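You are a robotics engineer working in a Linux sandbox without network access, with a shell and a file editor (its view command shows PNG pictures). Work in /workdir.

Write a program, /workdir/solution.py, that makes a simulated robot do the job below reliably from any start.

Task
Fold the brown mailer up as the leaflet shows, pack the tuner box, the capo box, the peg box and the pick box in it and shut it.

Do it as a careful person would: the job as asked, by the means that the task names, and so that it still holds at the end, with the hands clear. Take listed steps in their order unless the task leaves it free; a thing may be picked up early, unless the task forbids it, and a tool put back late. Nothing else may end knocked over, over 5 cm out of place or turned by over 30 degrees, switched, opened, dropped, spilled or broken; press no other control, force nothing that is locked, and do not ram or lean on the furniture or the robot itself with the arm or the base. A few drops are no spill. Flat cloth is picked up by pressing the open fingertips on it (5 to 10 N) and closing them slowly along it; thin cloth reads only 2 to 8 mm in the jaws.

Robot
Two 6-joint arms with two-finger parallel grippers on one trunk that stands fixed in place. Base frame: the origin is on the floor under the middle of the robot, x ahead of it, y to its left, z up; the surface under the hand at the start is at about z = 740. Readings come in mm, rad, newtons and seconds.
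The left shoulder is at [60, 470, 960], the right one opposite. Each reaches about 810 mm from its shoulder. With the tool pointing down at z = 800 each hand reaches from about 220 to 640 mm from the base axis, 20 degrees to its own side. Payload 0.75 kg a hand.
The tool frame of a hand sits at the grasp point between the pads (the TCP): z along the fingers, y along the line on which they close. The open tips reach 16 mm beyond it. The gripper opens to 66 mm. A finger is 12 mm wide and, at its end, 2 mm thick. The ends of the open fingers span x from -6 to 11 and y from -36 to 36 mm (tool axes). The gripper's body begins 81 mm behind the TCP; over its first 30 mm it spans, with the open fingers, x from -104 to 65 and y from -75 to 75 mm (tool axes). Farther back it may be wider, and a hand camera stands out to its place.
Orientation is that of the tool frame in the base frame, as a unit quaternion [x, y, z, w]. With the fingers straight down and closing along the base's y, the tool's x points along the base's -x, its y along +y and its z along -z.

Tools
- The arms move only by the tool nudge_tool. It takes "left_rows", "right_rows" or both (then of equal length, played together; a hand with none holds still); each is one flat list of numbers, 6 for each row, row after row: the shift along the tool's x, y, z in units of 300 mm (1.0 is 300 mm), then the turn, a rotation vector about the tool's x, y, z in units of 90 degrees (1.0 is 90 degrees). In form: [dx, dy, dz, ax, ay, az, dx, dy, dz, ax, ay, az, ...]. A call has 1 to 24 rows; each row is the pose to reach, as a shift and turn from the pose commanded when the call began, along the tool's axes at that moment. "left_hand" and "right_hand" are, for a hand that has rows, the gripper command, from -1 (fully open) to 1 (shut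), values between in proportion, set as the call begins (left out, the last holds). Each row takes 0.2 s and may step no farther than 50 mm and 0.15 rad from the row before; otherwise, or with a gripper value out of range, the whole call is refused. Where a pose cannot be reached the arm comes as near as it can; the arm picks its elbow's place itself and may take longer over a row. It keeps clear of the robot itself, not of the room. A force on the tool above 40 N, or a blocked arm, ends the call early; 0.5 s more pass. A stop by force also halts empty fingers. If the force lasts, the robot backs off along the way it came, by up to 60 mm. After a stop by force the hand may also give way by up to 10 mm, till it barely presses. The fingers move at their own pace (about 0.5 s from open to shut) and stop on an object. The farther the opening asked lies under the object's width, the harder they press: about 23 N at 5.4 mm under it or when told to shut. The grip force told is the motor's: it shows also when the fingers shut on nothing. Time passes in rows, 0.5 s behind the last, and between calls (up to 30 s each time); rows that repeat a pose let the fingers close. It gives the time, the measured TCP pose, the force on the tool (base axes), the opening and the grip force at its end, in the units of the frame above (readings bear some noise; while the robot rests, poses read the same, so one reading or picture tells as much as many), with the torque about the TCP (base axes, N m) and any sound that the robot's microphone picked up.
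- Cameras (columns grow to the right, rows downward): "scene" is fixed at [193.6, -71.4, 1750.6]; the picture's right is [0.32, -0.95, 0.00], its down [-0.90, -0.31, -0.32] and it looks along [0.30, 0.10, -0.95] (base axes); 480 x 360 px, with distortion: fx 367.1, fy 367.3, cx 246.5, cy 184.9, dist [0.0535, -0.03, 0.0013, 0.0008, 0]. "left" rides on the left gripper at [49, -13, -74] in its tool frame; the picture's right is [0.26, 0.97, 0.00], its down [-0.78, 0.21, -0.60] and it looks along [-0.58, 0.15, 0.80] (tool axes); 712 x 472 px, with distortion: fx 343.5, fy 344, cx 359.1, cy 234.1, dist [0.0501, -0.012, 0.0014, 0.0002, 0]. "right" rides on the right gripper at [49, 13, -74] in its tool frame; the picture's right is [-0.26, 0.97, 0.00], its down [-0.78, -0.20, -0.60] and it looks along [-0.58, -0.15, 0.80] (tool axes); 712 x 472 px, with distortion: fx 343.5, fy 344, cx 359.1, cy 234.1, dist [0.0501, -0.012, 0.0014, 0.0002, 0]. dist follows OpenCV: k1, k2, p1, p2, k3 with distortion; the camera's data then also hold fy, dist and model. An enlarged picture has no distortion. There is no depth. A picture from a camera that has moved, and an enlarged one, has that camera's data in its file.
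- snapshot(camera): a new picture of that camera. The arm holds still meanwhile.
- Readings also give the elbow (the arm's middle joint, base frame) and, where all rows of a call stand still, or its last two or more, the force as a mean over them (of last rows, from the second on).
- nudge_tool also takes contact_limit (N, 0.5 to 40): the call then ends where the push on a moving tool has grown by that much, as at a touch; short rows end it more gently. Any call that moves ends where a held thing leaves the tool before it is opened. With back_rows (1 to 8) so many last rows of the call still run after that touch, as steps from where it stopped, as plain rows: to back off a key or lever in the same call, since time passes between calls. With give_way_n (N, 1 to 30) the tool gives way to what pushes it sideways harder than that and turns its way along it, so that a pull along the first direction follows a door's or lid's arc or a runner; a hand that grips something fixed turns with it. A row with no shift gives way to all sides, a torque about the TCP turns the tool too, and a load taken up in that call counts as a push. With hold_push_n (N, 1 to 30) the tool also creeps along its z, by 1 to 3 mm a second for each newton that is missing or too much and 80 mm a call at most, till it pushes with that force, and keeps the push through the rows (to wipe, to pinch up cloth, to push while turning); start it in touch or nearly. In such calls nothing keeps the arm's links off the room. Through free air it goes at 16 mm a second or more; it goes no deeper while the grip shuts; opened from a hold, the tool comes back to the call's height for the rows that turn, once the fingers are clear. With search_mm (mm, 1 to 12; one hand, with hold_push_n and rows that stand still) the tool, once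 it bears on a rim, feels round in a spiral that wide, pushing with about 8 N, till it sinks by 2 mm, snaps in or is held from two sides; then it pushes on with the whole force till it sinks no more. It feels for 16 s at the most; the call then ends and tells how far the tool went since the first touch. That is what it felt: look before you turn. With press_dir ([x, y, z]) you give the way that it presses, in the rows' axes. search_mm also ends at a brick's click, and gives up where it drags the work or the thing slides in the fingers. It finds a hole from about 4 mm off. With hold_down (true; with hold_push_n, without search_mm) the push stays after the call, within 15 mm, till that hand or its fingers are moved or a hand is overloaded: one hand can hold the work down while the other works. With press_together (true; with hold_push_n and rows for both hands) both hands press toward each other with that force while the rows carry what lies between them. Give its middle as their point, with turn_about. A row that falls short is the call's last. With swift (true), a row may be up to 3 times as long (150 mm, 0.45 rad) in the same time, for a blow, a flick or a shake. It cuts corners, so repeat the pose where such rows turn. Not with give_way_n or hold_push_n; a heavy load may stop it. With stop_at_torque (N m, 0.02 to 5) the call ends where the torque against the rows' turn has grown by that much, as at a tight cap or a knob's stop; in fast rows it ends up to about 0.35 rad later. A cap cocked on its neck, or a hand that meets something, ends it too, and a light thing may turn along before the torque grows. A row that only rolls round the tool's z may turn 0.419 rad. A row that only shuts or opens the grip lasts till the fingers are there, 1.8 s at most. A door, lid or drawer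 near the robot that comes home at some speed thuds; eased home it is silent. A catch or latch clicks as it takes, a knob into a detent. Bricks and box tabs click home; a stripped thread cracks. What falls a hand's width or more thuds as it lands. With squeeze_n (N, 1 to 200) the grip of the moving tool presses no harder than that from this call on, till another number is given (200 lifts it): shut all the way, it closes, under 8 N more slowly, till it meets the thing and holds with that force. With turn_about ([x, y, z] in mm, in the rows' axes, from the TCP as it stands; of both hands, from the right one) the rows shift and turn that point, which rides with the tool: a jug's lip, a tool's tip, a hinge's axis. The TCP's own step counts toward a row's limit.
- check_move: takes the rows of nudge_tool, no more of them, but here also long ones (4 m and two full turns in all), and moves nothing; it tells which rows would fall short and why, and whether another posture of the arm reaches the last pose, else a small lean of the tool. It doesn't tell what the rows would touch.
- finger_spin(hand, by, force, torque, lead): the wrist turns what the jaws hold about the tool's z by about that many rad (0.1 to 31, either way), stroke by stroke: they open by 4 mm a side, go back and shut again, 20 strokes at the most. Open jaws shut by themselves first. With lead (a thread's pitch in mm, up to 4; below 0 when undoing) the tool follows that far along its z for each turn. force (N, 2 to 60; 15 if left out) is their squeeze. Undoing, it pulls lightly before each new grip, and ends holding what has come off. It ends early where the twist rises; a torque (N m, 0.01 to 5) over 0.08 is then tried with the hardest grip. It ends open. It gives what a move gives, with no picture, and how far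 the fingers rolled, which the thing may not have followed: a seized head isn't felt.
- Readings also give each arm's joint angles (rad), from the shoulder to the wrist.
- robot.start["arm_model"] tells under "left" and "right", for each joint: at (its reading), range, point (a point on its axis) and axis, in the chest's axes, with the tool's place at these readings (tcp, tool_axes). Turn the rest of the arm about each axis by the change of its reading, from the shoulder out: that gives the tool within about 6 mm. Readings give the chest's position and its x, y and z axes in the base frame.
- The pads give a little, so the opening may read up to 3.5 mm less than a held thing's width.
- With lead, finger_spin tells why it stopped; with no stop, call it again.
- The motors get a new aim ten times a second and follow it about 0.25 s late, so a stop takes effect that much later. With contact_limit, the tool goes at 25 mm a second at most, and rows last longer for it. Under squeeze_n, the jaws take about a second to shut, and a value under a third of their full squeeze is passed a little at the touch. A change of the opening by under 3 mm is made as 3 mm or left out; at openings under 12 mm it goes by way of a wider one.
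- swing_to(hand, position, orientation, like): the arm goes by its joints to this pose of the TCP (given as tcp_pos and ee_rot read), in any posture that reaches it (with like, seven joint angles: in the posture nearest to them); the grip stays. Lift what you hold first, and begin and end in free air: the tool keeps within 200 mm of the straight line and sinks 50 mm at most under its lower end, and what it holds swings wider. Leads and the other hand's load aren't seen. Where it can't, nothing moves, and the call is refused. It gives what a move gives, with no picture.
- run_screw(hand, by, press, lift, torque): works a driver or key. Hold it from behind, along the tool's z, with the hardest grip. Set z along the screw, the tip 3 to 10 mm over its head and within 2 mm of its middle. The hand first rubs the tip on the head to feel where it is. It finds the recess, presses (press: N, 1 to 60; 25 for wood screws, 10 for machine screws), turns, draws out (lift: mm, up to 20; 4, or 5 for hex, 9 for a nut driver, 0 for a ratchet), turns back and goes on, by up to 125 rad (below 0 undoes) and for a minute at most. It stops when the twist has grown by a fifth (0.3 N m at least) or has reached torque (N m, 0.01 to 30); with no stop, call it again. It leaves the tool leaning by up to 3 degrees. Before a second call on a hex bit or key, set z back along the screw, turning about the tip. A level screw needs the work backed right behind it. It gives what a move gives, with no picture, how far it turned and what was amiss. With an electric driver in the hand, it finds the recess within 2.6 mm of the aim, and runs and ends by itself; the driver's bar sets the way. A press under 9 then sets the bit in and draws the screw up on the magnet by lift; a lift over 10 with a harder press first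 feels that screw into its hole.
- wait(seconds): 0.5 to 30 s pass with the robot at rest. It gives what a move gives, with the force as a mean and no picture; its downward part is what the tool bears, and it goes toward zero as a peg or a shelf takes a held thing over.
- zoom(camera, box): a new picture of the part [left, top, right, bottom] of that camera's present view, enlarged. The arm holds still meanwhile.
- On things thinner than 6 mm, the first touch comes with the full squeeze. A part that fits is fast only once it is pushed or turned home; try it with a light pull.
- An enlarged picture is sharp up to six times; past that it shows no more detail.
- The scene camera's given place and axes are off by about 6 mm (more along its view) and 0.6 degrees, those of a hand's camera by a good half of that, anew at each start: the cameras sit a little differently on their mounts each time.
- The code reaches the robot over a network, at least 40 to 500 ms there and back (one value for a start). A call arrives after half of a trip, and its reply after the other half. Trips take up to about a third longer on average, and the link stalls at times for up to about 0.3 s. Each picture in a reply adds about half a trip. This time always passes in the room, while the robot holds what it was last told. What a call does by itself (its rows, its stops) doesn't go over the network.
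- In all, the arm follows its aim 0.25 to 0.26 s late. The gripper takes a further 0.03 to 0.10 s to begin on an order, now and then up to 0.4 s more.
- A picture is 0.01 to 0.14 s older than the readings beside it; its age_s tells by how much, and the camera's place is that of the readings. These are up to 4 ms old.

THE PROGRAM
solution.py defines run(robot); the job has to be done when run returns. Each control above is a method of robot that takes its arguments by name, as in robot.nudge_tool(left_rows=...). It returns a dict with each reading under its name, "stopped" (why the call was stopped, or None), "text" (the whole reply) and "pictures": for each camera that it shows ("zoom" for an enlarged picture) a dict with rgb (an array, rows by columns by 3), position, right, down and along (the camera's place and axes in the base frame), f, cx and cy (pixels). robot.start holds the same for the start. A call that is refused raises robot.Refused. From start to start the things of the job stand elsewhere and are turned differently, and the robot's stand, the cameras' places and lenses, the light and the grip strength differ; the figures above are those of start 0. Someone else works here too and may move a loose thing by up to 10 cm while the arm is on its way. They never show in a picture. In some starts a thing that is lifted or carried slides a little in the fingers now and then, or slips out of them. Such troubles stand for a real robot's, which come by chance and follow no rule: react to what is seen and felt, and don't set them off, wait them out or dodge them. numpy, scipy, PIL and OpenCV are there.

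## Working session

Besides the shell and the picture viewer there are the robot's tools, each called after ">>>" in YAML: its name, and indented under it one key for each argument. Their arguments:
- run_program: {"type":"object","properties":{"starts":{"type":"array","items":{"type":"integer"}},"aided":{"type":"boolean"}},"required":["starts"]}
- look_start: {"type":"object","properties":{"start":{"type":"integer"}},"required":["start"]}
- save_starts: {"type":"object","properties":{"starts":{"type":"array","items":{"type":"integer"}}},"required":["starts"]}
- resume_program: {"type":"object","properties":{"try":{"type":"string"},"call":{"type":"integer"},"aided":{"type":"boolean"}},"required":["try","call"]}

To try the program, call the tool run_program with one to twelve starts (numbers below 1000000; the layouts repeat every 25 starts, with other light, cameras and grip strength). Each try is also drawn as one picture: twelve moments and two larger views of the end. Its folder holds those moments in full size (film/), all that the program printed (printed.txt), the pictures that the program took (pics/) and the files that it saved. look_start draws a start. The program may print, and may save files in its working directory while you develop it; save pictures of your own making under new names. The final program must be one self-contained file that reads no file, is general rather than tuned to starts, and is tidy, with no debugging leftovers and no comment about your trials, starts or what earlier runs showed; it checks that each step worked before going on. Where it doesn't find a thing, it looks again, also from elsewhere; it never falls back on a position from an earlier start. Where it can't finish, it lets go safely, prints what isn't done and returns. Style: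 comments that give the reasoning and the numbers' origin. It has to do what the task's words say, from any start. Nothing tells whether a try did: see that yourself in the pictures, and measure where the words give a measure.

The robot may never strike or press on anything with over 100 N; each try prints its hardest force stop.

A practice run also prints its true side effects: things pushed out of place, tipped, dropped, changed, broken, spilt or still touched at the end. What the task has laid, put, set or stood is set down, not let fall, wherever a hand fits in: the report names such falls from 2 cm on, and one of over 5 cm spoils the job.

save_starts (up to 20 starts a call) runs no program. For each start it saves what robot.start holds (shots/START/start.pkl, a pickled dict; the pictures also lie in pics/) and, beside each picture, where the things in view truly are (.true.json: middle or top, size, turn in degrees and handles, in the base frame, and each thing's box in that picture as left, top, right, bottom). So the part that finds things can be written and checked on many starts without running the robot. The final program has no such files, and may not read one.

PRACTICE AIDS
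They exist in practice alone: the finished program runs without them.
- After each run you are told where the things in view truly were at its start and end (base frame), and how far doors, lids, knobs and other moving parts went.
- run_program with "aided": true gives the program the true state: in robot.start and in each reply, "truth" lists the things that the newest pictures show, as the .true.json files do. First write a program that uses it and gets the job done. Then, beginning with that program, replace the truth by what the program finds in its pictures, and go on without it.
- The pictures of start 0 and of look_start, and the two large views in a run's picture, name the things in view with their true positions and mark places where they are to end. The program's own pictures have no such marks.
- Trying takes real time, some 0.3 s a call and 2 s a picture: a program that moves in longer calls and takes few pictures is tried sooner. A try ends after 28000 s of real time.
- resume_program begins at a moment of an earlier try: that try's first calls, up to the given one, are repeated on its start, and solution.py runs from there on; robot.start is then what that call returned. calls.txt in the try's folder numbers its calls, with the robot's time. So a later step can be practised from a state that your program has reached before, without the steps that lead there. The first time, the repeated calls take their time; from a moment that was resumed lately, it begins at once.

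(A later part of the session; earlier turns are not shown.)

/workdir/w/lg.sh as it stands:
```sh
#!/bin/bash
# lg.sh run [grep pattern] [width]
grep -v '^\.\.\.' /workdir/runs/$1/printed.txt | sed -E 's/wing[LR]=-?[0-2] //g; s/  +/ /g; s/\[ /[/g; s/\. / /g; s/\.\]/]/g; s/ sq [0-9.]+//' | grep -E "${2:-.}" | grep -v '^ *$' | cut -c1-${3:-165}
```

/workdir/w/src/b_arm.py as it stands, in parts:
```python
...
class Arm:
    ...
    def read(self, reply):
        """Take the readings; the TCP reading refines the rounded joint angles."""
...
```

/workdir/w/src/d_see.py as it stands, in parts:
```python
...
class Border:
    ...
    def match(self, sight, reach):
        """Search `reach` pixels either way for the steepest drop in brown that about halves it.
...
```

>>> run_program:
  starts: [34,35,36,37,38,39]
  aided: true

```text
start 34: the program ran to its end; ended at 885 s after 343 calls; force stops 1, the hardest at 40 N; side effects: starter box left side is still touched; starter box left inner is still touched; starter box front is still touched; picture: runs/092_start34/film.png
truly, at the start (base frame, mm): brown mailer middle [333.0, 53.0, 741.0], turned -71.0 degrees; tuner box middle [425.0, 302.0, 750.0], turned -100.0 degrees; brown mailer inside top [337.0, 54.0, 743.0], turned -71.0 degrees; capo box middle [651.0, 290.0, 749.0], turned -103.0 degrees; peg box middle [523.0, -220.0, 750.0], turned -90.0 degrees; pick box middle [569.0, -300.0, 749.0], turned -111.0 degrees; brown mailer left back ear middle [373.0, 188.0, 741.0], turned to 0.0 degrees (shut 90.0, open 0.0); brown mailer left outer wall middle [293.0, 168.0, 741.0], turned to -0.0 degrees (shut 90.0, open 0.0); brown mailer back wall middle [412.0, 81.0, 741.0], turned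 to -0.0 degrees (shut 90.0, open 0.0); brown mailer left lid wing middle [457.0, 205.0, 741.0], turned to 0.0 degrees (shut 90.0, open 0.0); brown mailer left wall top middle [282.0, 198.0, 741.0], turned to 0.0 degrees (shut 90.0, open 0.0); brown mailer left inner wall middle [272.0, 228.0, 741.0], turned to 0.0 degrees (shut 90.0, open 0.0); brown mailer right front ear middle [293.0, -82.0, 741.0], turned to -0.0 degrees (shut 90.0, open 0.0); brown mailer right inner wall middle [394.0, -122.0, 741.0], turned to 0.0 degrees (shut 90.0, open 0.0); brown mailer right wall top middle [384.0, -92.0, 741.0], turned to 0.0 degrees (shut 90.0, open 0.0); brown mailer lid middle [490.0, 108.0, 741.0], turned to -0.0 degrees (shut 90.0, open 0.0)
truly, at the end (base frame, mm): brown mailer middle [315.0, 449.0, 1135.0], turned 70.0 degrees; tuner box middle [388.0, 413.0, 750.0], turned -89.0 degrees; capo box middle [488.0, 414.0, 749.0], turned -89.0 degrees; peg box middle [396.0, -400.0, 750.0], turned -90.0 degrees; pick box middle [497.0, -398.0, 749.0], turned -89.0 degrees; brown mailer left outer wall middle [270.0, 390.0, 1200.0], turned to 87.7 degrees (shut 90.0, open 0.0); brown mailer left front ear middle [298.0, 398.0, 1222.0], turned to 89.0 degrees (shut 90.0, open 0.0); brown mailer left inner wall middle [270.0, 412.0, 1196.0], turned to 99.0 degrees (shut 90.0, open 0.0); brown mailer left wall top middle [253.0, 409.0, 1217.0], turned to 47.9 degrees (shut 90.0, open 0.0); brown mailer left back ear middle [243.0, 390.0, 1176.0], turned to 89.0 degrees (shut 90.0, open 0.0); brown mailer front wall middle [344.0, 473.0, 1190.0], turned to 81.2 degrees (shut 90.0, open 0.0); brown mailer back wall middle [253.0, 458.0, 1113.0], turned to 81.1 degrees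 (shut 90.0, open 0.0); brown mailer left lid wing middle [166.0, 421.0, 1205.0], turned to 1.1 degrees (shut 90.0, open 0.0); brown mailer lid middle [196.0, 503.0, 1152.0], turned to -0.1 degrees (shut 90.0, open 0.0); brown mailer right front ear middle [352.0, 545.0, 1129.0], turned to 85.2 degrees (shut 90.0, open 0.0); brown mailer right back ear middle [298.0, 537.0, 1083.0], turned to 83.7 degrees (shut 90.0, open 0.0)
truly, parts that move: brown mailer left back ear turns from 90 (shut) to 0 (open) degrees: 0 at the start, -9.5 to 148.2 on the way, 89 at the end; brown mailer left outer wall turns from 90 (shut) to 0 (open) degrees: -0 at the start, -0.1 to 91.1 on the way, 87.7 at the end; brown mailer back wall turns from 90 (shut) to 0 (open) degrees: -0 at the start, -0.1 to 146 on the way, 81.1 at the end; brown mailer left lid wing turns from 90 (shut) to 0 (open) degrees: 0 at the start, 0 to 8.7 on the way, 1.1 at the end; brown mailer left wall top turns from 90 (shut) to 0 (open) degrees: 0 at the start, -0.9 to 72.2 on the way, 47.9 at the end; brown mailer left inner wall turns from 90 (shut) to 0 (open) degrees: 0 at the start, 0 to 117.4 on the way, 99 at the end; brown mailer right front ear turns from 90 (shut) to 0 (open) degrees: -0 at the start, -6.6 to 146.5 on the way, 85.2 at the end; brown mailer right inner wall turns from 90 (shut) to 0 (open) degrees: 0 at the start, -0.1 to 0 on the way, -0.1 at the end
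ck=86 frontearR=84 backearR=84 frontearL=84 backearL=84 outerL=90 topL=90 innerL=90 agree 0.21/39001 | TRUE back=82 bEL=89 bER=84 front=81 fEL=89 fER=85 inL=112 outL=90 topL=58 wingL=1 @287,475,-5 z960 tilt35
XX 337 ['make_left:89', 'make_side:81', 'roll_side:163', 'swing:311']
Trouble: the left hand cannot work at [226.  72. 861.]
Trouble while clearing the hands: the right hand cannot reach [ 226. -224.  756.]
Trouble while clearing the hands: the right hand cannot reach [ 226. -224.  756.]
Trouble while clearing the hands: the right hand cannot reach [ 226. -224.  756.]



                                                                                                                                                                                                                                                                                                                                                                                                                                                                                                                                                                                                                                                                                                                                                                                                                                                                                                                                                                                                                                                                                                                                                                                                                                                                                                                                                                                                                                                                                                                                                            
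get_ready@45 make_room@85 make_end_walls@167 make_ears@211 [make_left@294: the tabs did not click home] [make_left@309: the move was stopped: a row fell short] [make_left@324: the move was stopped: a row fell short] [make_left@337: the left hand cannot work at [226.  72. 861.]] GAVE UP make_left
back=81 bEL=89 bER=84 flap=1 front=81 fEL=89 fER=85 inL=99 inR=-0 lid=-0 outL=88 outR=1 topL=48 topR=0 wingL=1 wingR=0

start 35: the program ran to its end; ended at 1403 s after 489 calls; force stops 0; side effects: none; picture: runs/092_start35/film.png
truly, at the start (base frame, mm): brown mailer middle [345.0, -27.0, 741.0], turned -77.0 degrees; tuner box middle [460.0, 319.0, 750.0], turned -99.0 degrees; brown mailer inside top [349.0, -26.0, 743.0], turned -77.0 degrees; capo box middle [601.0, 278.0, 749.0], turned -108.0 degrees; peg box middle [479.0, -222.0, 750.0], turned -90.0 degrees; pick box middle [334.0, -310.0, 749.0], turned -85.0 degrees; brown mailer right wall top middle [380.0, -177.0, 741.0], turned to 0.0 degrees (shut 90.0, open 0.0); brown mailer right inner wall middle [387.0, -207.0, 741.0], turned to 0.0 degrees (shut 90.0, open 0.0); brown mailer right outer wall middle [373.0, -146.0, 741.0], turned to -0.0 degrees (shut 90.0, open 0.0); brown mailer left wall top middle [310.0, 123.0, 741.0], turned to 0.0 degrees (shut 90.0, open 0.0); brown mailer left inner wall middle [303.0, 153.0, 741.0], turned to 0.0 degrees (shut 90.0, open 0.0); brown mailer left outer wall middle [317.0, 92.0, 741.0], turned to -0.0 degrees (shut 90.0, open 0.0); brown mailer left back ear middle [400.0, 103.0, 741.0], turned to 0.0 degrees (shut 90.0, open 0.0); brown mailer right front ear middle [290.0, -157.0, 741.0], turned to -0.0 degrees (shut 90.0,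 open 0.0); brown mailer right back ear middle [451.0, -120.0, 741.0], turned to 0.0 degrees (shut 90.0, open 0.0); brown mailer left front ear middle [239.0, 66.0, 741.0], turned to -0.0 degrees (shut 90.0, open 0.0)
truly, at the end (base frame, mm): brown mailer right wall top middle [454.0, -108.0, 798.0], turned to 93.0 degrees (shut 90.0, open 0.0); brown mailer right outer wall middle [454.0, -111.0, 770.0], turned to 89.5 degrees (shut 90.0, open 0.0); brown mailer right inner wall middle [455.0, -104.0, 770.0], turned to 86.3 degrees (shut 90.0, open 0.0); brown mailer right lid wing middle [455.0, -100.0, 775.0], turned to 88.9 degrees (shut 90.0, open 0.0)
truly, parts that move: brown mailer right wall top turns from 90 (shut) to 0 (open) degrees: 0 at the start, -0.9 to 98.3 on the way, 93 at the end; brown mailer right inner wall turns from 90 (shut) to 0 (open) degrees: 0 at the start, 0 to 102.5 on the way, 86.3 at the end; brown mailer right outer wall turns from 90 (shut) to 0 (open) degrees: -0 at the start, -0.4 to 90.4 on the way, 89.5 at the end; brown mailer left wall top turns from 90 (shut) to 0 (open) degrees: 0 at the start, -0.7 to 95 on the way, 93 at the end; brown mailer left inner wall turns from 90 (shut) to 0 (open) degrees: 0 at the start, -0.1 to 107.7 on the way, 86.3 at the end; brown mailer left outer wall turns from 90 (shut) to 0 (open) degrees: -0 at the start, -0.2 to 90.5 on the way, 89.5 at the end; brown mailer left back ear turns from 90 (shut) to 0 (open) degrees: 0 at the start, -9.8 to 149.7 on the way, 89.5 at the end; brown mailer right front ear turns from 90 (shut) to 0 (open) degrees: -0 at the start, -27.9 to 146.4 on the way, 89.5 at the end
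pL=93 topR=93 wingL=88 wingR=88 @461,-18,-5
482 down l tip [-20.2 -52.2  55.8] lag [ 3.4 -1.8  7.6] F [ 7. -7.  6.] w 44.6 sq 0.2 back=91 flap=88 front=89 inR=86 lid=91 outR=90 topL=93 topR=93 wingL=89 wingR=89 @461,-17,-5
483 off l tip [-38.7 -58.5 120.7] lag [ 1.9 -1.4  5.3] F [ 7. -8. -1.] w 45.0 sq 0.0 back=91 flap=88 front=89 inR=86 lid=91 outR=90 topL=93 topR=93 wingL=89 wingR=89 @461,-18,-4
489 TRACK/4 x=458.0 yaw=-4.2 y=-18.4 front=89 back=91 frontearR=90 backearR=90 frontearL=90 backearL=90 outerL=90 topL=90 innerL=90 outerR=90 topR=90 innerR=90 flap=89 lid=119 wingL=88 wingR=88 agree 0.76/6951 0.73/21823 | TRUE inR=86 outR=90 topR=93 wingR=89 @461,-18,-4
== mark shut call 489
## shut 135s inR=86 outR=90 topR=93 wingR=89 @461,-18,-4



                                                                                                                                                                                                                                                                                                                                                                                                                                                                                                                                                                                                                                                                                                                                                                                                                                                                                                                                                                                                                                                                                                                                                                                                                                                                                                                                                                                                                                                                                                                                                            
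get_ready@47 make_room@88 make_end_walls@170 make_ears@216 make_left@286 make_right@349 fill@429 make_flap@450 shut@489
back=91 bEL=90 bER=90 flap=88 front=89 fEL=90 fER=90 inL=86 inR=86 lid=91 outL=90 outR=90 topL=93 topR=93 wingL=89 wingR=89

start 36: the program ran to its end; ended at 1276 s after 481 calls; force stops 0; side effects: none; picture: runs/092_start36/film.png
truly, at the start (base frame, mm): brown mailer middle [344.0, 24.0, 741.0], turned -85.0 degrees; tuner box middle [346.0, 296.0, 750.0], turned -64.0 degrees; brown mailer inside top [348.0, 24.0, 743.0], turned -85.0 degrees; capo box middle [518.0, 284.0, 749.0], turned -75.0 degrees; peg box middle [489.0, -219.0, 750.0], turned -52.0 degrees; pick box middle [460.0, -330.0, 749.0], turned -125.0 degrees; brown mailer right wall top middle [358.0, -129.0, 741.0], turned to 0.0 degrees (shut 90.0, open 0.0); brown mailer right outer wall middle [355.0, -97.0, 741.0], turned to -0.0 degrees (shut 90.0, open 0.0); brown mailer right inner wall middle [360.0, -160.0, 741.0], turned to 0.0 degrees (shut 90.0, open 0.0); brown mailer right front ear middle [272.0, -97.0, 741.0], turned to -0.0 degrees (shut 90.0, open 0.0); brown mailer right back ear middle [437.0, -83.0, 741.0], turned to 0.0 degrees (shut 90.0, open 0.0); brown mailer front wall middle [261.0, 17.0, 741.0], turned to 0.0 degrees (shut 90.0, open 0.0); brown mailer left inner wall middle [328.0, 209.0, 741.0], turned to 0.0 degrees (shut 90.0, open 0.0); brown mailer left wall top middle [331.0, 177.0, 741.0], turned to 0.0 degrees (shut 90.0, open 0.0); brown mailer left outer wall middle [334.0, 146.0, 741.0], turned to -0.0 degrees (shut 90.0, open 0.0); brown mailer left back ear middle [417.0, 145.0, 741.0], turned to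 0.0 degrees (shut 90.0, open 0.0)
truly, at the end (base frame, mm): brown mailer middle [456.0, -17.0, 741.0], turned -96.0 degrees; brown mailer right wall top middle [447.0, -107.0, 798.0], turned to 93.4 degrees (shut 90.0, open 0.0); brown mailer right front ear middle [415.0, -103.0, 769.0], turned to 89.5 degrees (shut 90.0, open 0.0); brown mailer right outer wall middle [446.0, -110.0, 770.0], turned to 89.5 degrees (shut 90.0, open 0.0); brown mailer right inner wall middle [447.0, -103.0, 770.0], turned to 85.9 degrees (shut 90.0, open 0.0); brown mailer right lid wing middle [448.0, -99.0, 775.0], turned to 88.9 degrees (shut 90.0, open 0.0); brown mailer left wall top middle [466.0, 73.0, 798.0], turned to 92.8 degrees (shut 90.0, open 0.0); brown mailer left outer wall middle [466.0, 76.0, 770.0], turned to 89.5 degrees (shut 90.0, open 0.0); brown mailer left inner wall middle [465.0, 69.0, 770.0], turned to 86.5 degrees (shut 90.0, open 0.0); brown mailer left lid wing middle [465.0, 65.0, 775.0], turned to 88.9 degrees (shut 90.0, open 0.0)
truly, parts that move: brown mailer right wall top turns from 90 (shut) to 0 (open) degrees: 0 at the start, -0.8 to 99.2 on the way, 93.4 at the end; brown mailer right outer wall turns from 90 (shut) to 0 (open) degrees: -0 at the start, -0.2 to 90.4 on the way, 89.5 at the end; brown mailer right inner wall turns from 90 (shut) to 0 (open) degrees: 0 at the start, -0.1 to 108.4 on the way, 85.9 at the end; brown mailer right front ear turns from 90 (shut) to 0 (open) degrees: -0 at the start, -27.3 to 149.2 on the way, 89.5 at the end; brown mailer right back ear turns from 90 (shut) to 0 (open) degrees: 0 at the start, -24.5 to 147.1 on the way, 89.5 at the end; brown mailer front wall turns from 90 (shut) to 0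 (open) degrees: 0 at the start, 0 to 146 on the way, 89.2 at the end; brown mailer left inner wall turns from 90 (shut) to 0 (open) degrees: 0 at the start, -0.1 to 111.5 on the way, 86.5 at the end; brown mailer left wall top turns from 90 (shut) to 0 (open) degrees: 0 at the start, -1.4 to 95.6 on the way, 92.8 at the end
3  6.3] F [-1. -0.  7.] w 45.8 sq 0.0 back=91 flap=88 front=89 fER=90 inR=86 lid=91 outR=90 topR=93 wingL=89 wingR=89 @456,-16,-6
475 off l tip [-37.1 -59.5 122. ] lag [ 0.3 -0.5  4. ] F [  9. -10.   0.] w 46.1 sq 0.0 back=91 flap=88 front=89 fER=90 inR=86 lid=92 outR=90 topL=93 topR=93 wingR=89 @456,-17,-6
481 TRACK/4 x=455.1 yaw=-5.5 y=-13.6 front=89 back=91 frontearR=90 backearR=90 frontearL=90 backearL=90 outerL=90 topL=90 innerL=90 outerR=90 topR=90 innerR=90 flap=89 lid=103 wingL=88 wingR=88 agree 0.73/1937 0.59/23123 | TRUE fEL=90 fER=90 inL=86 inR=86 outL=90 outR=90 topL=93 topR=93 wingL=89 wingR=89 @456,-17,-6
== mark shut call 481
## shut 114s fEL=90 fER=90 inL=86 inR=86 outL=90 outR=90 topL=93 topR=93 wingL=89 wingR=89 @456,-17,-6



                                                                                                                                                                                                                                                                                                                                                                                                                                                                                                                                                                                                                                                                                                                                                                                                                                                                                                                                                                                                                                                                                                                                                                                                                                                                                                                                                                      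                                                                                                                                                                                      
get_ready@45 make_room@85 make_end_walls@158 make_ears@202 make_left@283 make_right@349 fill@423 make_flap@444 shut@481
back=91 bEL=90 bER=90 flap=88 front=89 fEL=90 fER=90 inL=86 inR=86 lid=92 outL=90 outR=90 topL=93 topR=93 wingL=89 wingR=89

start 37: the program ran to its end; ended at 1398 s after 466 calls; force stops 0; side effects: none; picture: runs/092_start37/film.png
truly, at the start (base frame, mm): brown mailer middle [364.0, 46.0, 741.0], turned -64.0 degrees; tuner box middle [396.0, 298.0, 750.0], turned -52.0 degrees; brown mailer inside top [368.0, 48.0, 743.0], turned -64.0 degrees; capo box middle [679.0, 251.0, 749.0], turned -105.0 degrees; peg box middle [641.0, -289.0, 750.0], turned -62.0 degrees; pick box middle [402.0, -353.0, 749.0], turned -76.0 degrees; brown mailer left back ear middle [389.0, 185.0, 741.0], turned to 0.0 degrees (shut 90.0, open 0.0); brown mailer left outer wall middle [311.0, 156.0, 741.0], turned to -0.0 degrees (shut 90.0, open 0.0); brown mailer back wall middle [440.0, 83.0, 741.0], turned to -0.0 degrees (shut 90.0, open 0.0); brown mailer left lid wing middle [470.0, 212.0, 741.0], turned to 0.0 degrees (shut 90.0, open 0.0); brown mailer left wall top middle [297.0, 185.0, 741.0], turned to 0.0 degrees (shut 90.0, open 0.0); brown mailer left inner wall middle [284.0, 213.0, 741.0], turned to 0.0 degrees (shut 90.0, open 0.0); brown mailer lid middle [514.0, 119.0, 741.0], turned to -0.0 degrees (shut 90.0, open 0.0); brown mailer left front ear middle [240.0, 114.0, 741.0], turned to -0.0 degrees (shut 90.0, open 0.0); brown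 mailer front wall middle [289.0, 10.0, 741.0], turned to 0.0 degrees (shut 90.0, open 0.0); brown mailer tuck flap middle [585.0, 153.0, 741.0], turned to -0.0 degrees (shut 90.0, open 0.0)
truly, at the end (base frame, mm): brown mailer middle [460.0, -17.0, 741.0], turned -97.0 degrees; brown mailer right wall top middle [448.0, -106.0, 798.0], turned to 93.9 degrees (shut 90.0, open 0.0); brown mailer right outer wall middle [448.0, -109.0, 770.0], turned to 89.5 degrees (shut 90.0, open 0.0); brown mailer right inner wall middle [449.0, -102.0, 770.0], turned to 85.3 degrees (shut 90.0, open 0.0); brown mailer right lid wing middle [450.0, -98.0, 775.0], turned to 88.9 degrees (shut 90.0, open 0.0); brown mailer left wall top middle [472.0, 73.0, 798.0], turned to 93.0 degrees (shut 90.0, open 0.0); brown mailer left front ear middle [441.0, 77.0, 769.0], turned to 89.5 degrees (shut 90.0, open 0.0); brown mailer left outer wall middle [472.0, 76.0, 770.0], turned to 89.5 degrees (shut 90.0, open 0.0); brown mailer left inner wall middle [471.0, 69.0, 770.0], turned to 86.3 degrees (shut 90.0, open 0.0); brown mailer left lid wing middle [471.0, 65.0, 775.0], turned to 88.8 degrees (shut 90.0, open 0.0)
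truly, parts that move: brown mailer left back ear turns from 90 (shut) to 0 (open) degrees: 0 at the start, -9.6 to 145.9 on the way, 89.5 at the end; brown mailer left outer wall turns from 90 (shut) to 0 (open) degrees: -0 at the start, -0.1 to 90.5 on the way, 89.5 at the end; brown mailer back wall turns from 90 (shut) to 0 (open) degrees: -0 at the start, -0.1 to 145.9 on the way, 91.2 at the end; brown mailer left lid wing turns from 90 (shut) to 0 (open) degrees: 0 at the start, -0.8 to 88.8 on the way, 88.8 at the end; brown mailer left wall top turns from 90 (shut) to 0 (open) degrees: 0 at the start, -1 to 95 on the way, 93 at the end; brown mailer left inner wall turns from 90 (shut) to 0 (open) degrees: 0 at the start, -0.1 to 107.3 on the way, 86.3 at the end; brown mailer lid turns from 90 (shut) to 0 (open) degrees: -0 at the start, -8.3 to 91.2 on the way, 91.2 at the end; brown mailer left front ear turns from 90 (shut) to 0 (open) degrees: -0 at the start, -27.9 to 149.8 on the way, 89.5 at the end
.4  6.8] F [ 4. -3.  7.] w 44.4 sq 0.1 back=91 flap=88 front=89 inR=85 lid=91 outR=90 topL=93 topR=94 wingL=89 wingR=89 @460,-16,-8
460 off l tip [-35.5 -59.4 119.6] lag [-1.3 -0.6  6.4] F [ 2. -2. -4.] w 44.8 sq 0.0 back=91 flap=88 front=89 inR=85 lid=91 outR=90 topL=93 topR=94 wingL=89 wingR=89 @460,-17,-7
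466 TRACK/4 x=456.5 yaw=-6.8 y=-10.3 front=89 back=91 frontearR=90 backearR=90 frontearL=90 backearL=90 outerL=90 topL=90 innerL=90 outerR=90 topR=90 innerR=90 flap=89 lid=98 wingL=88 wingR=88 agree 0.74/2251 0.47/19791 | TRUE bEL=90 fEL=90 inL=86 inR=85 outL=90 outR=90 topL=93 topR=94 wingL=89 wingR=89 @460,-17,-7
== mark shut call 466
## shut 128s bEL=90 fEL=90 inL=86 inR=85 outL=90 outR=90 topL=93 topR=94 wingL=89 wingR=89 @460,-17,-7



                                                                                                                                                                                                                                                                                                                                                                                                                                                                                                                                                                                                                                                                                                                                                                                                                                                                                                                                                                                                                                                                                                                                                                                                                                                                                                                                                                                                                                                                                                                                                            
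get_ready@45 make_room@76 make_end_walls@161 make_ears@205 make_left@278 make_right@344 fill@408 make_flap@429 shut@466
back=91 bEL=90 bER=90 flap=88 front=89 fEL=90 fER=90 inL=86 inR=85 lid=91 outL=90 outR=90 topL=93 topR=94 wingL=89 wingR=89

start 38: the program ran to its end; ended at 1334 s after 503 calls; force stops 0; side effects: none; picture: runs/092_start38/film.png
truly, at the start (base frame, mm): brown mailer middle [349.0, 72.0, 741.0], turned -98.0 degrees; tuner box middle [466.0, 321.0, 750.0], turned -76.0 degrees; brown mailer inside top [353.0, 71.0, 743.0], turned -98.0 degrees; capo box middle [536.0, 229.0, 749.0], turned -85.0 degrees; peg box middle [554.0, -221.0, 750.0], turned -62.0 degrees; pick box middle [413.0, -309.0, 749.0], turned -82.0 degrees; brown mailer left outer wall middle [366.0, 193.0, 741.0], turned to -0.0 degrees (shut 90.0, open 0.0); brown mailer left front ear middle [284.0, 197.0, 741.0], turned to -0.0 degrees (shut 90.0, open 0.0); brown mailer front wall middle [266.0, 84.0, 741.0], turned to 0.0 degrees (shut 90.0, open 0.0); brown mailer left wall top middle [371.0, 224.0, 741.0], turned to 0.0 degrees (shut 90.0, open 0.0); brown mailer right wall top middle [327.0, -80.0, 741.0], turned to 0.0 degrees (shut 90.0, open 0.0); brown mailer right inner wall middle [323.0, -111.0, 741.0], turned to 0.0 degrees (shut 90.0, open 0.0); brown mailer left back ear middle [447.0, 173.0, 741.0], turned to 0.0 degrees (shut 90.0, open 0.0); brown mailer left inner wall middle [375.0, 255.0, 741.0], turned to 0.0 degrees (shut 90.0, open 0.0); brown mailer right front ear middle [251.0, -29.0, 741.0], turned to -0.0 degrees (shut 90.0, open 0.0); brown mailer right outer wall middle [332.0, -49.0, 741.0], turned to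 -0.0 degrees (shut 90.0, open 0.0)
truly, at the end (base frame, mm): brown mailer left wall top middle [465.0, 74.0, 798.0], turned to 92.9 degrees (shut 90.0, open 0.0); brown mailer left outer wall middle [465.0, 77.0, 770.0], turned to 89.5 degrees (shut 90.0, open 0.0); brown mailer left inner wall middle [465.0, 70.0, 770.0], turned to 86.4 degrees (shut 90.0, open 0.0); brown mailer left lid wing middle [465.0, 66.0, 775.0], turned to 88.8 degrees (shut 90.0, open 0.0)
truly, parts that move: brown mailer left outer wall turns from 90 (shut) to 0 (open) degrees: -0 at the start, -0.1 to 90.5 on the way, 89.5 at the end; brown mailer left front ear turns from 90 (shut) to 0 (open) degrees: -0 at the start, -43.1 to 148 on the way, 89.5 at the end; brown mailer front wall turns from 90 (shut) to 0 (open) degrees: 0 at the start, 0 to 150.5 on the way, 89.3 at the end; brown mailer left wall top turns from 90 (shut) to 0 (open) degrees: 0 at the start, -1 to 95 on the way, 92.9 at the end; brown mailer right wall top turns from 90 (shut) to 0 (open) degrees: 0 at the start, -0.8 to 98.3 on the way, 93.5 at the end; brown mailer right inner wall turns from 90 (shut) to 0 (open) degrees: 0 at the start, -0.1 to 98.7 on the way, 85.8 at the end; brown mailer left back ear turns from 90 (shut) to 0 (open) degrees: 0 at the start, -9.9 to 145.7 on the way, 89.5 at the end; brown mailer left inner wall turns from 90 (shut) to 0 (open) degrees: 0 at the start, 0 to 108 on the way, 86.4 at the end
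5 pressed l tip [-36.7   3.8  56.5] lag [ 1.  -3.8  1.7] F [-5.  3. 15.] w 0.0 sq 19.6 back=91 flap=88 front=89 fEL=90 inL=86 lid=91 outL=90 topL=93 topR=94 wingL=89 wingR=89 @457,-16,-5
497 off l tip [-37.7   0.6 122.7] lag [ 2.  -0.6  5.5] F [-2.  2. -2.] w 0.0 sq 19.5 back=91 flap=88 front=89 fEL=90 inL=86 lid=92 outL=90 topL=93 topR=94 wingL=89 wingR=89 @457,-16,-5
503 TRACK/4 x=456.1 yaw=-4.6 y=-14.4 front=89 back=91 frontearR=90 backearR=90 frontearL=90 backearL=90 outerL=90 topL=90 innerL=90 outerR=90 topR=90 innerR=90 flap=89 lid=100 wingL=88 wingR=88 agree 0.67/1573 0.62/17320 | TRUE bEL=90 fEL=90 inL=86 outL=90 topL=93 wingL=89 @457,-16,-5
== mark shut call 503
## shut 155s bEL=90 fEL=90 inL=86 outL=90 topL=93 wingL=89 @457,-16,-5



                                                                                                                                                                                                                                                                                                                                                                                                                                                                                                                                                                                                                                                                                                                                                                                                                                                                                                                                                                                                                                                                                                                                                                                                                                                                                                                                                                                                                                                                                                                                                            
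get_ready@47 make_room@101 make_end_walls@178 make_ears@225 make_left@298 make_right@367 fill@432 make_flap@453 shut@503
back=91 bEL=90 bER=90 flap=88 front=89 fEL=90 fER=90 inL=86 inR=86 lid=92 outL=90 outR=90 topL=93 topR=94 wingL=89 wingR=89

start 39: the program ran to its end; ended at 1258 s after 466 calls; force stops 0; side effects: none; picture: runs/092_start39/film.png
truly, at the start (base frame, mm): brown mailer middle [344.0, -31.0, 741.0], turned -115.0 degrees; tuner box middle [367.0, 279.0, 750.0], turned -103.0 degrees; brown mailer inside top [348.0, -33.0, 743.0], turned -115.0 degrees; capo box middle [537.0, 275.0, 749.0], turned -112.0 degrees; peg box middle [642.0, -301.0, 750.0], turned -107.0 degrees; pick box middle [497.0, -356.0, 749.0], turned -111.0 degrees; brown mailer right back ear middle [370.0, -170.0, 741.0], turned to 0.0 degrees (shut 90.0, open 0.0); brown mailer right wall top middle [278.0, -170.0, 741.0], turned to 0.0 degrees (shut 90.0, open 0.0); brown mailer right inner wall middle [265.0, -198.0, 741.0], turned to 0.0 degrees (shut 90.0, open 0.0); brown mailer right lid wing middle [451.0, -196.0, 741.0], turned to 0.0 degrees (shut 90.0, open 0.0); brown mailer right outer wall middle [292.0, -141.0, 741.0], turned to -0.0 degrees (shut 90.0, open 0.0); brown mailer back wall middle [420.0, -68.0, 741.0], turned to -0.0 degrees (shut 90.0, open 0.0); brown mailer left front ear middle [319.0, 107.0, 741.0], turned to -0.0 degrees (shut 90.0, open 0.0); brown mailer lid middle [495.0, -103.0, 741.0], turned to -0.0 degrees (shut 90.0, open 0.0); brown mailer right front ear middle [221.0, -99.0, 741.0], turned to -0.0 degrees (shut 90.0, open 0.0); brown mailer front wall middle [269.0, 5.0, 741.0], turned to 0.0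 degrees (shut 90.0, open 0.0)
truly, at the end (base frame, mm): brown mailer middle [463.0, -15.0, 741.0], turned -96.0 degrees; brown mailer right wall top middle [454.0, -105.0, 798.0], turned to 93.4 degrees (shut 90.0, open 0.0); brown mailer right front ear middle [423.0, -102.0, 769.0], turned to 89.5 degrees (shut 90.0, open 0.0); brown mailer right outer wall middle [454.0, -108.0, 770.0], turned to 89.5 degrees (shut 90.0, open 0.0); brown mailer right inner wall middle [454.0, -101.0, 770.0], turned to 85.9 degrees (shut 90.0, open 0.0); brown mailer right lid wing middle [455.0, -97.0, 775.0], turned to 88.9 degrees (shut 90.0, open 0.0); brown mailer left wall top middle [471.0, 75.0, 798.0], turned to 93.0 degrees (shut 90.0, open 0.0); brown mailer left outer wall middle [472.0, 78.0, 770.0], turned to 89.5 degrees (shut 90.0, open 0.0); brown mailer left inner wall middle [471.0, 71.0, 770.0], turned to 86.3 degrees (shut 90.0, open 0.0); brown mailer left lid wing middle [471.0, 67.0, 775.0], turned to 88.9 degrees (shut 90.0, open 0.0)
truly, parts that move: brown mailer right back ear turns from 90 (shut) to 0 (open) degrees: 0 at the start, -23.9 to 147.4 on the way, 89.5 at the end; brown mailer right wall top turns from 90 (shut) to 0 (open) degrees: 0 at the start, -1 to 98.4 on the way, 93.4 at the end; brown mailer right inner wall turns from 90 (shut) to 0 (open) degrees: 0 at the start, -0.1 to 102.7 on the way, 85.9 at the end; brown mailer right lid wing turns from 90 (shut) to 0 (open) degrees: 0 at the start, -3.6 to 91 on the way, 88.9 at the end; brown mailer right outer wall turns from 90 (shut) to 0 (open) degrees: -0 at the start, -0.3 to 90.4 on the way, 89.5 at the end; brown mailer back wall turns from 90 (shut) to 0 (open) degrees: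 -0 at the start, -0.1 to 146.3 on the way, 91.3 at the end; brown mailer left front ear turns from 90 (shut) to 0 (open) degrees: -0 at the start, -27.9 to 148.4 on the way, 89.5 at the end; brown mailer lid turns from 90 (shut) to 0 (open) degrees: -0 at the start, -6.9 to 91.2 on the way, 91.2 at the end
 lag [ 4.  -3.8  7.6] F [-9.  8.  4.] w 46.1 sq 0.1 back=91 flap=88 front=89 fER=90 inR=86 lid=91 outR=90 topR=93 wingL=89 wingR=89 @463,-15,-6
460 off l tip [-36.4 -58.5 117.6] lag [-0.4 -1.4  8.4] F [ 14. -15.  -0.] w 46.2 sq 0.1 back=91 flap=88 front=89 fER=90 inR=86 lid=91 outR=90 topL=93 topR=93 wingR=89 @463,-15,-6
466 TRACK/4 x=455.7 yaw=-5.4 y=-12.9 front=89 back=91 frontearR=90 backearR=90 frontearL=90 backearL=90 outerL=90 topL=90 innerL=90 outerR=90 topR=90 innerR=90 flap=89 lid=103 wingL=88 wingR=88 agree 0.70/5574 0.58/25676 | TRUE fER=90 inL=86 inR=86 outL=90 outR=90 topL=93 topR=93 wingL=89 wingR=89 @463,-15,-6
== mark shut call 466
## shut 116s fER=90 inL=86 inR=86 outL=90 outR=90 topL=93 topR=93 wingL=89 wingR=89 @463,-15,-6



                                                                                                                                                                                                                                                                                                                                                                                                                                                                                                                                                                                                                                                                                                                                                                                                                                                                                                                                                                                                                                                                                                                                                                                                                                                                                                                                                                                        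                                                                                                                                                                    
get_ready@45 make_room@79 make_end_walls@158 make_ears@202 make_left@280 make_right@343 fill@408 make_flap@429 shut@466
back=91 bEL=90 bER=90 flap=88 front=89 fEL=90 fER=90 inL=86 inR=86 lid=91 outL=90 outR=90 topL=93 topR=93 wingL=89 wingR=89
```

```bash
cd /workdir/w; ./lg.sh 092_start34 '^(2[3-9][0-9]|3[0-1][0-9]) |!!|Trouble|XX' 215 | sed -E 's/ (bER|fER|wingL|flap|lid)=-?[0-9]+//g; s/tip //' | tail -n +8 | head -70
```

```text
240 under l [-4.5 195.1 24.1] lag [1.5 1.4 0.6] F [2 0 -4] w 26.1 back=84 bEL=87 front=82 fEL=79 inL=14 outL=8 topL=3 @393,22,-2
241 gripped l [-5.1 183.5 34.9] lag [2.1 3.4 -0 ] F [2 -1 -0] w 1.9 back=83 bEL=87 front=82 fEL=79 inL=25 outL=7 topL=9 @393,22,-2
242 raised l [-6.6 175.1 57.5] lag [3.6 9.1 -1.2] F [1 -5 -5] w 1.8 back=83 bEL=87 front=82 fEL=79 inL=14 outL=27 topL=4 @392,22,-1
243 raised l [-9.1 154.7 79.9] lag [6.1 8.1 1.8] F [-0 -2 -6] w 1.8 back=83 front=82 fEL=79 inL=15 outL=44 topL=4 @392,23,-1
244 raised l [-8.8 127.9 98.2] lag [5.8 8.4 0.3] F [-5 3 -6] w 1.8 back=83 front=80 fEL=82 inL=14 outL=61 outR=1 topL=4 @392,22,-1 z743 tilt1
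245 raised l [-9.2 110.1 102.8] lag [6.2 6.9 2.1] F [1 0 -4] w 1.8 back=83 front=79 fEL=85 inL=15 outL=72 outR=1 topL=4 @392,22,-1 z743 tilt1
249 let go l [-2.6 199.5 117.2] lag [-0.4 -0.4 0.6] F [2 -1 -2] w 29.8 back=83 front=79 fEL=85 inL=12 topL=1 @392,22,-1
252 behind l [-4.2 210 44.3] lag [1.2 0 0.7] F [-1 0 0] w 57.8 back=83 front=79 fEL=85 inL=12 outL=38 topL=1 @392,22,-1
253 roll l [-5.3 143.5 85.2] lag [1.7 6 -2.3] F [-0 1 -2] w 57.8 back=83 front=79 fEL=85 inL=15 outL=58 topL=4 @392,22,-1
254 roll l [-5.3 128.5 96.9] lag [2.3 5.3 -1.2] F [-0 0 -2] w 57.8 back=83 front=79 fEL=85 inL=15 outL=64 topL=4 @392,22,-1
255 roll l [-4.8 98.3 102.6] lag [1.8 5 -0.3] F [2 0 -1] w 57.8 back=83 front=79 fEL=87 inL=17 outL=79 topL=5 @392,22,-1
256 roll l [-5.9 76.1 99.1] lag [2.9 2 0.9] F [-4 4 -1] w 57.6 back=83 bEL=90 front=79 fEL=90 inL=19 outL=90 topL=7 @392,22,-1
257 roll l [-5.6 62.1 91.4] lag [2.6 1.6 2.5] F [0 2 -0] w 57.6 back=83 bEL=97 front=79 fEL=94 inL=29 outL=91 topL=18 @392,22,-1
258 roll l [-5.4 54.5 82.8] lag [2.4 -0.2 2.5] F [-5 5 1] w 57.8 back=83 bEL=97 front=79 fEL=94 inL=31 outL=91 topL=31 @392,22,-1
259 roll l [-5.6 48.6 68.6] lag [2.6 -2 3.7] F [-2 2 0] w 57.8 back=83 bEL=97 front=79 fEL=94 inL=31 outL=91 topL=52 @392,22,-1
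260 pinch l [-4.1 44.8 56.1] lag [1.1 -1.5 2.7] F [3 -2 1] w 54.9 back=83 bEL=92 front=80 fEL=96 inL=33 outL=91 topL=68 @392,22,-1
261 pinch l [-2.8 47.3 41.6] lag [-0.2 -3.3 2.2] F [-3 4 1] w 52.2 back=83 bEL=89 front=80 fEL=93 inL=48 outL=89 topL=72 @392,22,-1
262 pinch l [-2.1 54.9 25.4] lag [-0.9 -4.1 2.7] F [-2 0 1] w 44.3 back=83 bEL=89 front=80 fEL=89 inL=72 outL=88 topL=70 @392,22,-1
266 pinch l [-1.9 69.7 16.1] lag [-1.1 -7.3 3.2] F [-1 2 -0] w 30.6 back=82 bEL=89 front=80 fEL=89 inL=88 outL=88 topL=67 @391,30,-1
267 low l [-2.7 76.4 9.9] lag [-0.3 -1.1 -0.9] F [-2 3 1] w 35.8 back=82 bEL=89 front=80 fEL=89 inL=84 outL=88 topL=66 @391,23,-1
268 low l [-3.9 79.5 7.4] lag [0.9 1.3 1.6] F [3 -2 0] w 25.3 back=81 bEL=89 front=80 fEL=89 inL=97 outL=89 topL=66 @389,21,-1
269 low l [-3.3 85 6.8] lag [0.3 -0.2 2.2] F [0 1 -2] w 17.0 back=81 bEL=89 front=81 fEL=89 inL=108 outL=90 topL=63 @389,23,-1
271 shut l [-4.6 89.2 6.8] lag [1.6 -0.2 3.2] F [2 -1 -1] w 8.2 back=82 bEL=90 front=82 fEL=90 inL=115 outL=90 topL=65 @388,23,-1 z746 tilt3
272 pressed l [-4.9 89.9 6.6] lag [1.9 -0.9 2.4] F [-2 5 25] w 8.3 back=82 bEL=90 front=82 fEL=90 inL=114 outL=90 topL=66 @388,23,-1
274 opened l [-4.7 89.7 7.4] lag [1.7 -0.6 2.6] F [-1 2 -1] w 20.3 back=82 bEL=89 front=82 fEL=89 inL=107 outL=89 topL=60 @388,29,-1
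276 shut l [-3.2 90.3 6.6] lag [0.2 -1.2 3.4] F [1 -1 0] w 8.3 back=82 bEL=90 front=82 fEL=90 inL=116 outL=90 topL=64 @390,24,-1 z746 tilt3
277 pressed l [-4 91 5.9] lag [1 -2 3.1] F [-2 7 25] w 8.6 back=82 bEL=90 front=82 fEL=90 inL=114 outL=90 topL=66 @390,24,-1
279 opened l [-4.1 90 6.4] lag [1.1 -1 3.6] F [-1 1 -2] w 18.6 back=82 bEL=89 front=82 fEL=89 inL=110 outL=90 topL=60 @390,28,-1
281 shut l [-3.6 90.2 6.3] lag [0.6 -1.2 3.7] F [2 -2 -0] w 8.2 back=82 bEL=90 front=82 fEL=90 inL=116 outL=90 topL=64 @390,24,-1 z748 tilt3
282 pressed l [-5.1 91.5 5.3] lag [2.1 -2.5 3.7] F [-1 4 28] w 8.3 back=82 bEL=90 front=82 fEL=90 inL=114 outL=90 topL=66 @389,24,-1
284 opened l [-2.8 90 7.4] lag [-0.2 -0.9 2.6] F [3 -5 -0] w 20.3 back=82 bEL=89 front=82 fEL=89 inL=108 outL=89 topL=59 @391,29,-1
286 shut l [-3.2 89.6 6.4] lag [0.2 -0.6 3.6] F [5 -5 0] w 8.3 back=82 bEL=90 front=82 fEL=90 inL=117 outL=90 topL=63 @391,23,-1 z746 tilt3
287 pressed l [-3.1 90.4 6.3] lag [0.1 -1.3 2.7] F [-1 5 24] w 8.5 back=82 bEL=90 front=82 fEL=90 inL=114 outL=90 topL=66 @391,23,-1
289 opened l [-4.4 89 5.8] lag [1.4 0.1 4.2] F [2 -3 -3] w 18.4 back=82 bEL=89 front=82 fEL=89 inL=110 outL=90 topL=59 @390,27,-1
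291 shut l [-2.9 89.8 5.4] lag [-0.1 -0.7 4.6] F [6 -6 0] w 8.2 back=82 bEL=90 front=82 fEL=90 inL=117 outL=90 topL=62 @391,23,-1 z747 tilt3
292 pressed l [-4.6 90.2 3.7] lag [1.6 -1.1 5.3] F [3 -0 24] w 9.1 back=82 bEL=90 front=82 fEL=90 inL=116 outL=90 topL=64 @390,23,-1
294 opened l [-4 89.2 6.4] lag [1 -0.1 3.6] F [1 -2 -2] w 20.0 back=82 bEL=89 front=82 fEL=89 inL=110 outL=89 topL=59 @391,28,-1 z742 tilt1
XX 294 ['make_left:89', 'make_side:81', 'roll_side:181', 'seat_tabs:207']
Trouble: the tabs did not click home
304 TRACK/3 x=243.4 yaw=-0.3 y=-189.0 front=86 back=86 frontearR=84 backearR=84 frontearL=84 backearL=84 outerL=90 topL=90 innerL=90 agree 0.22/44428 | TRUE back=82 bEL=89 front=82 fEL=89 inL=112 outL=
 !! call 307 right hand out of reach, approached as far as the arm can: row 11 (row 11: the arm would meet the robot's body; short by 5.0 mm and 0.017 rad)
XX 309 ['make_left:89', 'make_side:75', 'pin:30', 'move:293', 'play:279']
Trouble: the move was stopped: a row fell short
319 TRACK/3 x=243.0 yaw=-0.2 y=-188.6 front=86 back=86 frontearR=84 backearR=84 frontearL=84 backearL=84 outerL=90 topL=90 innerL=90 agree 0.21/38995 | TRUE back=82 bEL=89 front=81 fEL=89 inL=112 outL=
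 !! call 322 right hand out of reach, approached as far as the arm can: row 11 (row 11: the arm would meet the robot's body; short by 6.0 mm and 0.017 rad)
XX 324 ['make_left:89', 'make_side:75', 'pin:30', 'move:293', 'play:279']
Trouble: the move was stopped: a row fell short
XX 337 ['make_left:89', 'make_side:81', 'roll_side:163', 'swing:311']
Trouble: the left hand cannot work at [226 72 861]
Trouble while clearing the hands: the right hand cannot reach [226 -224 756]
Trouble while clearing the hands: the right hand cannot reach [226 -224 756]
Trouble while clearing the hands: the right hand cannot reach [226 -224 756]
```

```bash
cd /workdir/w; ./lg.sh 092_start39 ' (pinch|low|shut|pressed|opened|top) l|click' 215 | sed -E 's/ (bER|fER|wingL|flap|lid)=-?[0-9]+//g; s/tip //' | head -20
```

```text
 97 pressed l [-75.1 61.9 0.9] lag [-0.1 -1.9 0.8] F [-1 -2 16] w 60.2 @355,72,-8
114 shut l [-65.7 62.9 2.5] lag [1 -2.9 0.3] F [-0 0 8] w 1.9 front=86 @339,74,-7
210 pressed l [-4.4 180.5 1.7] lag [1.4 -1.2 0 ] F [0 4 15] w 58.2 back=75 bEL=85 front=77 fEL=78 @406,3,-2
251 pinch l [-5.1 46.1 55.9] lag [2.1 -2.9 2.9] F [-1 2 2] w 54.9 back=83 bEL=90 front=83 fEL=90 inL=33 outL=90 topL=68 @404,19,-1
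252 pinch l [-3.6 47.4 41.2] lag [0.6 -3.4 2.5] F [-0 -1 1] w 52.0 back=83 bEL=90 front=84 fEL=90 inL=36 outL=90 topL=83 @404,19,-1
253 pinch l [-2.7 55.9 26.6] lag [-0.3 -5.2 1.5] F [-1 -0 2] w 44.2 back=84 bEL=90 front=84 fEL=90 inL=52 outL=90 topL=89 @404,19,-1
257 pinch l [-1.1 69.3 17.5] lag [-1.9 -6.9 1.9] F [1 -0 2] w 30.4 back=84 bEL=90 front=84 fEL=90 inL=63 outL=90 topL=91 @405,27,-2
258 low l [-1.1 74.9 11.4] lag [-1.9 0.4 -2.4] F [4 -3 2] w 36.0 back=84 bEL=89 front=84 fEL=89 inL=59 outL=88 topL=92 @404,19,-2
259 low l [-3.2 78.2 9.8] lag [0.2 2.6 -0.8] F [1 -1 0] w 24.6 back=84 bEL=89 front=84 fEL=89 inL=71 outL=89 topL=92 @402,17,-2
263 low l [-3.7 84.5 9.2] lag [0.7 0.3 -0.2] F [2 -4 -1] w 17.0 back=84 bEL=90 front=84 fEL=90 inL=109 outL=90 topL=70 @402,15,-2
265 shut l [-4.2 88.5 8.9] lag [1.2 0.6 1.1] F [1 -3 -0] w 8.2 back=84 bEL=90 front=84 fEL=90 inL=107 outL=90 topL=74 @402,19,-2 z747 tilt3
266 pressed l [-4.7 88.7 7.7] lag [1.7 0.4 1.3] F [5 -2 26] w 8.3 back=84 bEL=90 front=84 fEL=90 inL=102 outL=90 topL=79 @401,20,-2
268 opened l [-4.6 88.6 8.6] lag [1.6 0.5 1.4] F [-1 1 -1] w 20.2 back=84 bEL=89 front=84 fEL=89 inL=102 outL=90 topL=78 @402,20,-2
270 shut l [-4 88.7 8.7] lag [1 0.4 1.3] F [1 -2 1] w 8.2 back=84 bEL=90 front=84 fEL=90 inL=102 outL=90 topL=78 @401,19,-2 z747 tilt4
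 !! call 271 heard: click, click
271 pressed l [-8 91.8 2.9] lag [5 -2.8 6.1] F [6 -5 24] w 9.1 back=87 bEL=90 front=87 fEL=90 inL=99 outL=90 topL=82 @399,23,-2
273 opened l [-4.6 90.1 6.5] lag [1.6 -1 3.5] F [-3 2 -1] w 19.7 back=88 bEL=90 front=88 fEL=90 inL=98 outL=90 topL=82 @404,20,-2
276 top l [-5.6 86.8 59.2] lag [2.6 0.2 -0.2] F [1 -1 24] w 0.0 back=88 bEL=90 front=88 fEL=90 inL=85 outL=90 topL=95 @404,20,-2
 !! call 334 heard: click, click
436 opened l [-22 83.1 74.3] lag [0.4 -0.4 3.5] F [0 -1 -2] w 11.4 inL=86 inR=86 outL=90 outR=90 topL=93 topR=94 wingR=91 @465,-18,-4
```

```bash
cd /workdir/w; cat > t7.py <<'E'
import re,glob,sys
for d in sorted(sum((glob.glob(f'/workdir/runs/{p}_*') for p in sys.argv[1:]),[])):
    try: L=open(d+'/printed.txt').read().split('\n')
    except: continue
    def g(tag,side,keys,idx=-1):
        ls=[l for l in L if re.match(r'\s*\d+ %s %s '%(tag,side),l)]
        if tag in('let go','under','raised','pinch','low'): pass
        if not ls: return '-'
        l=ls[idx] if -len(ls)<=idx<len(ls) else ls[-1]
        return '/'.join((re.search(r' %s=(-?\d+)'%k,l) or [0,'?'])[1] for k in keys)
    def presses(side):
        n=0;on=False
        for l in L:
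            if re.match(r'\s*\d+ low %s '%side,l): on=True
            if re.match(r'\s*\d+ top %s '%side,l): break
            if on and re.match(r'\s*\d+ pressed %s '%side,l): n+=1
        return n
    print(d[-11:],'before',g('behind wall','l',['front','back'],0),'push',g('stood','l',['back'],0),g('stood','l',['front'],1),'after',g('planted','l',['front','back','fEL','bEL'],0),'raised',g('let go','l',['front','back'],0),'top',g('pinch','l',['topL','front','back'],2),'n',presses('l'),'| R',g('pinch','r',['topR','front','back'],2),presses('r'))
E
python t7.py 082 083 084 088 092
```

```text
/082_start1 before - push - - after - raised - top - n 0 | R 98/88/? 1
/083_start7 before - push - - after - raised - top - n 0 | R - 0
/084_start0 before 68/76 push 92 92 after 85/86/?/? raised 83/84 top 91/84/84 n 1 | R 99/88/? 1
084_start12 before 72/76 push 92 92 after 86/87/?/? raised 84/84 top 91/84/84 n 1 | R 99/88/? 1
084_start14 before 69/75 push 92 92 after 85/86/?/? raised 82/85 top 89/84/84 n 1 | R 98/88/? 1
/084_start2 before 72/76 push 92 92 after 85/87/?/? raised 83/84 top 89/84/84 n 1 | R 98/88/? 1
/084_start4 before 74/76 push 92 92 after 88/87/?/? raised 85/85 top 94/85/85 n 2 | R 98/88/? 1
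/084_start6 before 75/76 push 92 92 after 92/87/?/? raised 86/83 top 89/86/84 n 1 | R 98/88/? 1
088_start28 before 76/75 push 92 92 after 88/87/?/? raised 83/85 top 91/84/84 n 1 | R 98/88/? 1
088_start30 before 75/76 push 92 92 after 90/87/?/? raised 87/84 top 93/87/84 n 1 | R 99/89/? 1
088_start33 before 76/76 push 92 92 after 90/87/?/? raised 85/84 top 94/85/85 n 1 | R 98/88/? 1
092_start34 before 71/74 push 92 92 after 82/86/?/? raised 79/83 top 70/80/83 n 5 | R - 0
092_start35 before 77/76 push 92 92 after 87/86/?/? raised 84/84 top 89/84/84 n 1 | R 98/88/? 1
092_start36 before 74/76 push 92 92 after 87/87/?/? raised 84/85 top 94/85/85 n 2 | R 99/88/? 1
092_start37 before 75/76 push 92 92 after 88/86/?/? raised 84/84 top 91/84/84 n 1 | R 99/88/? 1
092_start38 before 76/76 push 92 92 after 90/86/?/? raised 85/84 top 93/85/85 n 1 | R 98/88/? 1
092_start39 before 77/75 push 92 92 after 88/87/?/? raised 83/83 top 89/84/84 n 2 | R 98/88/? 1
```

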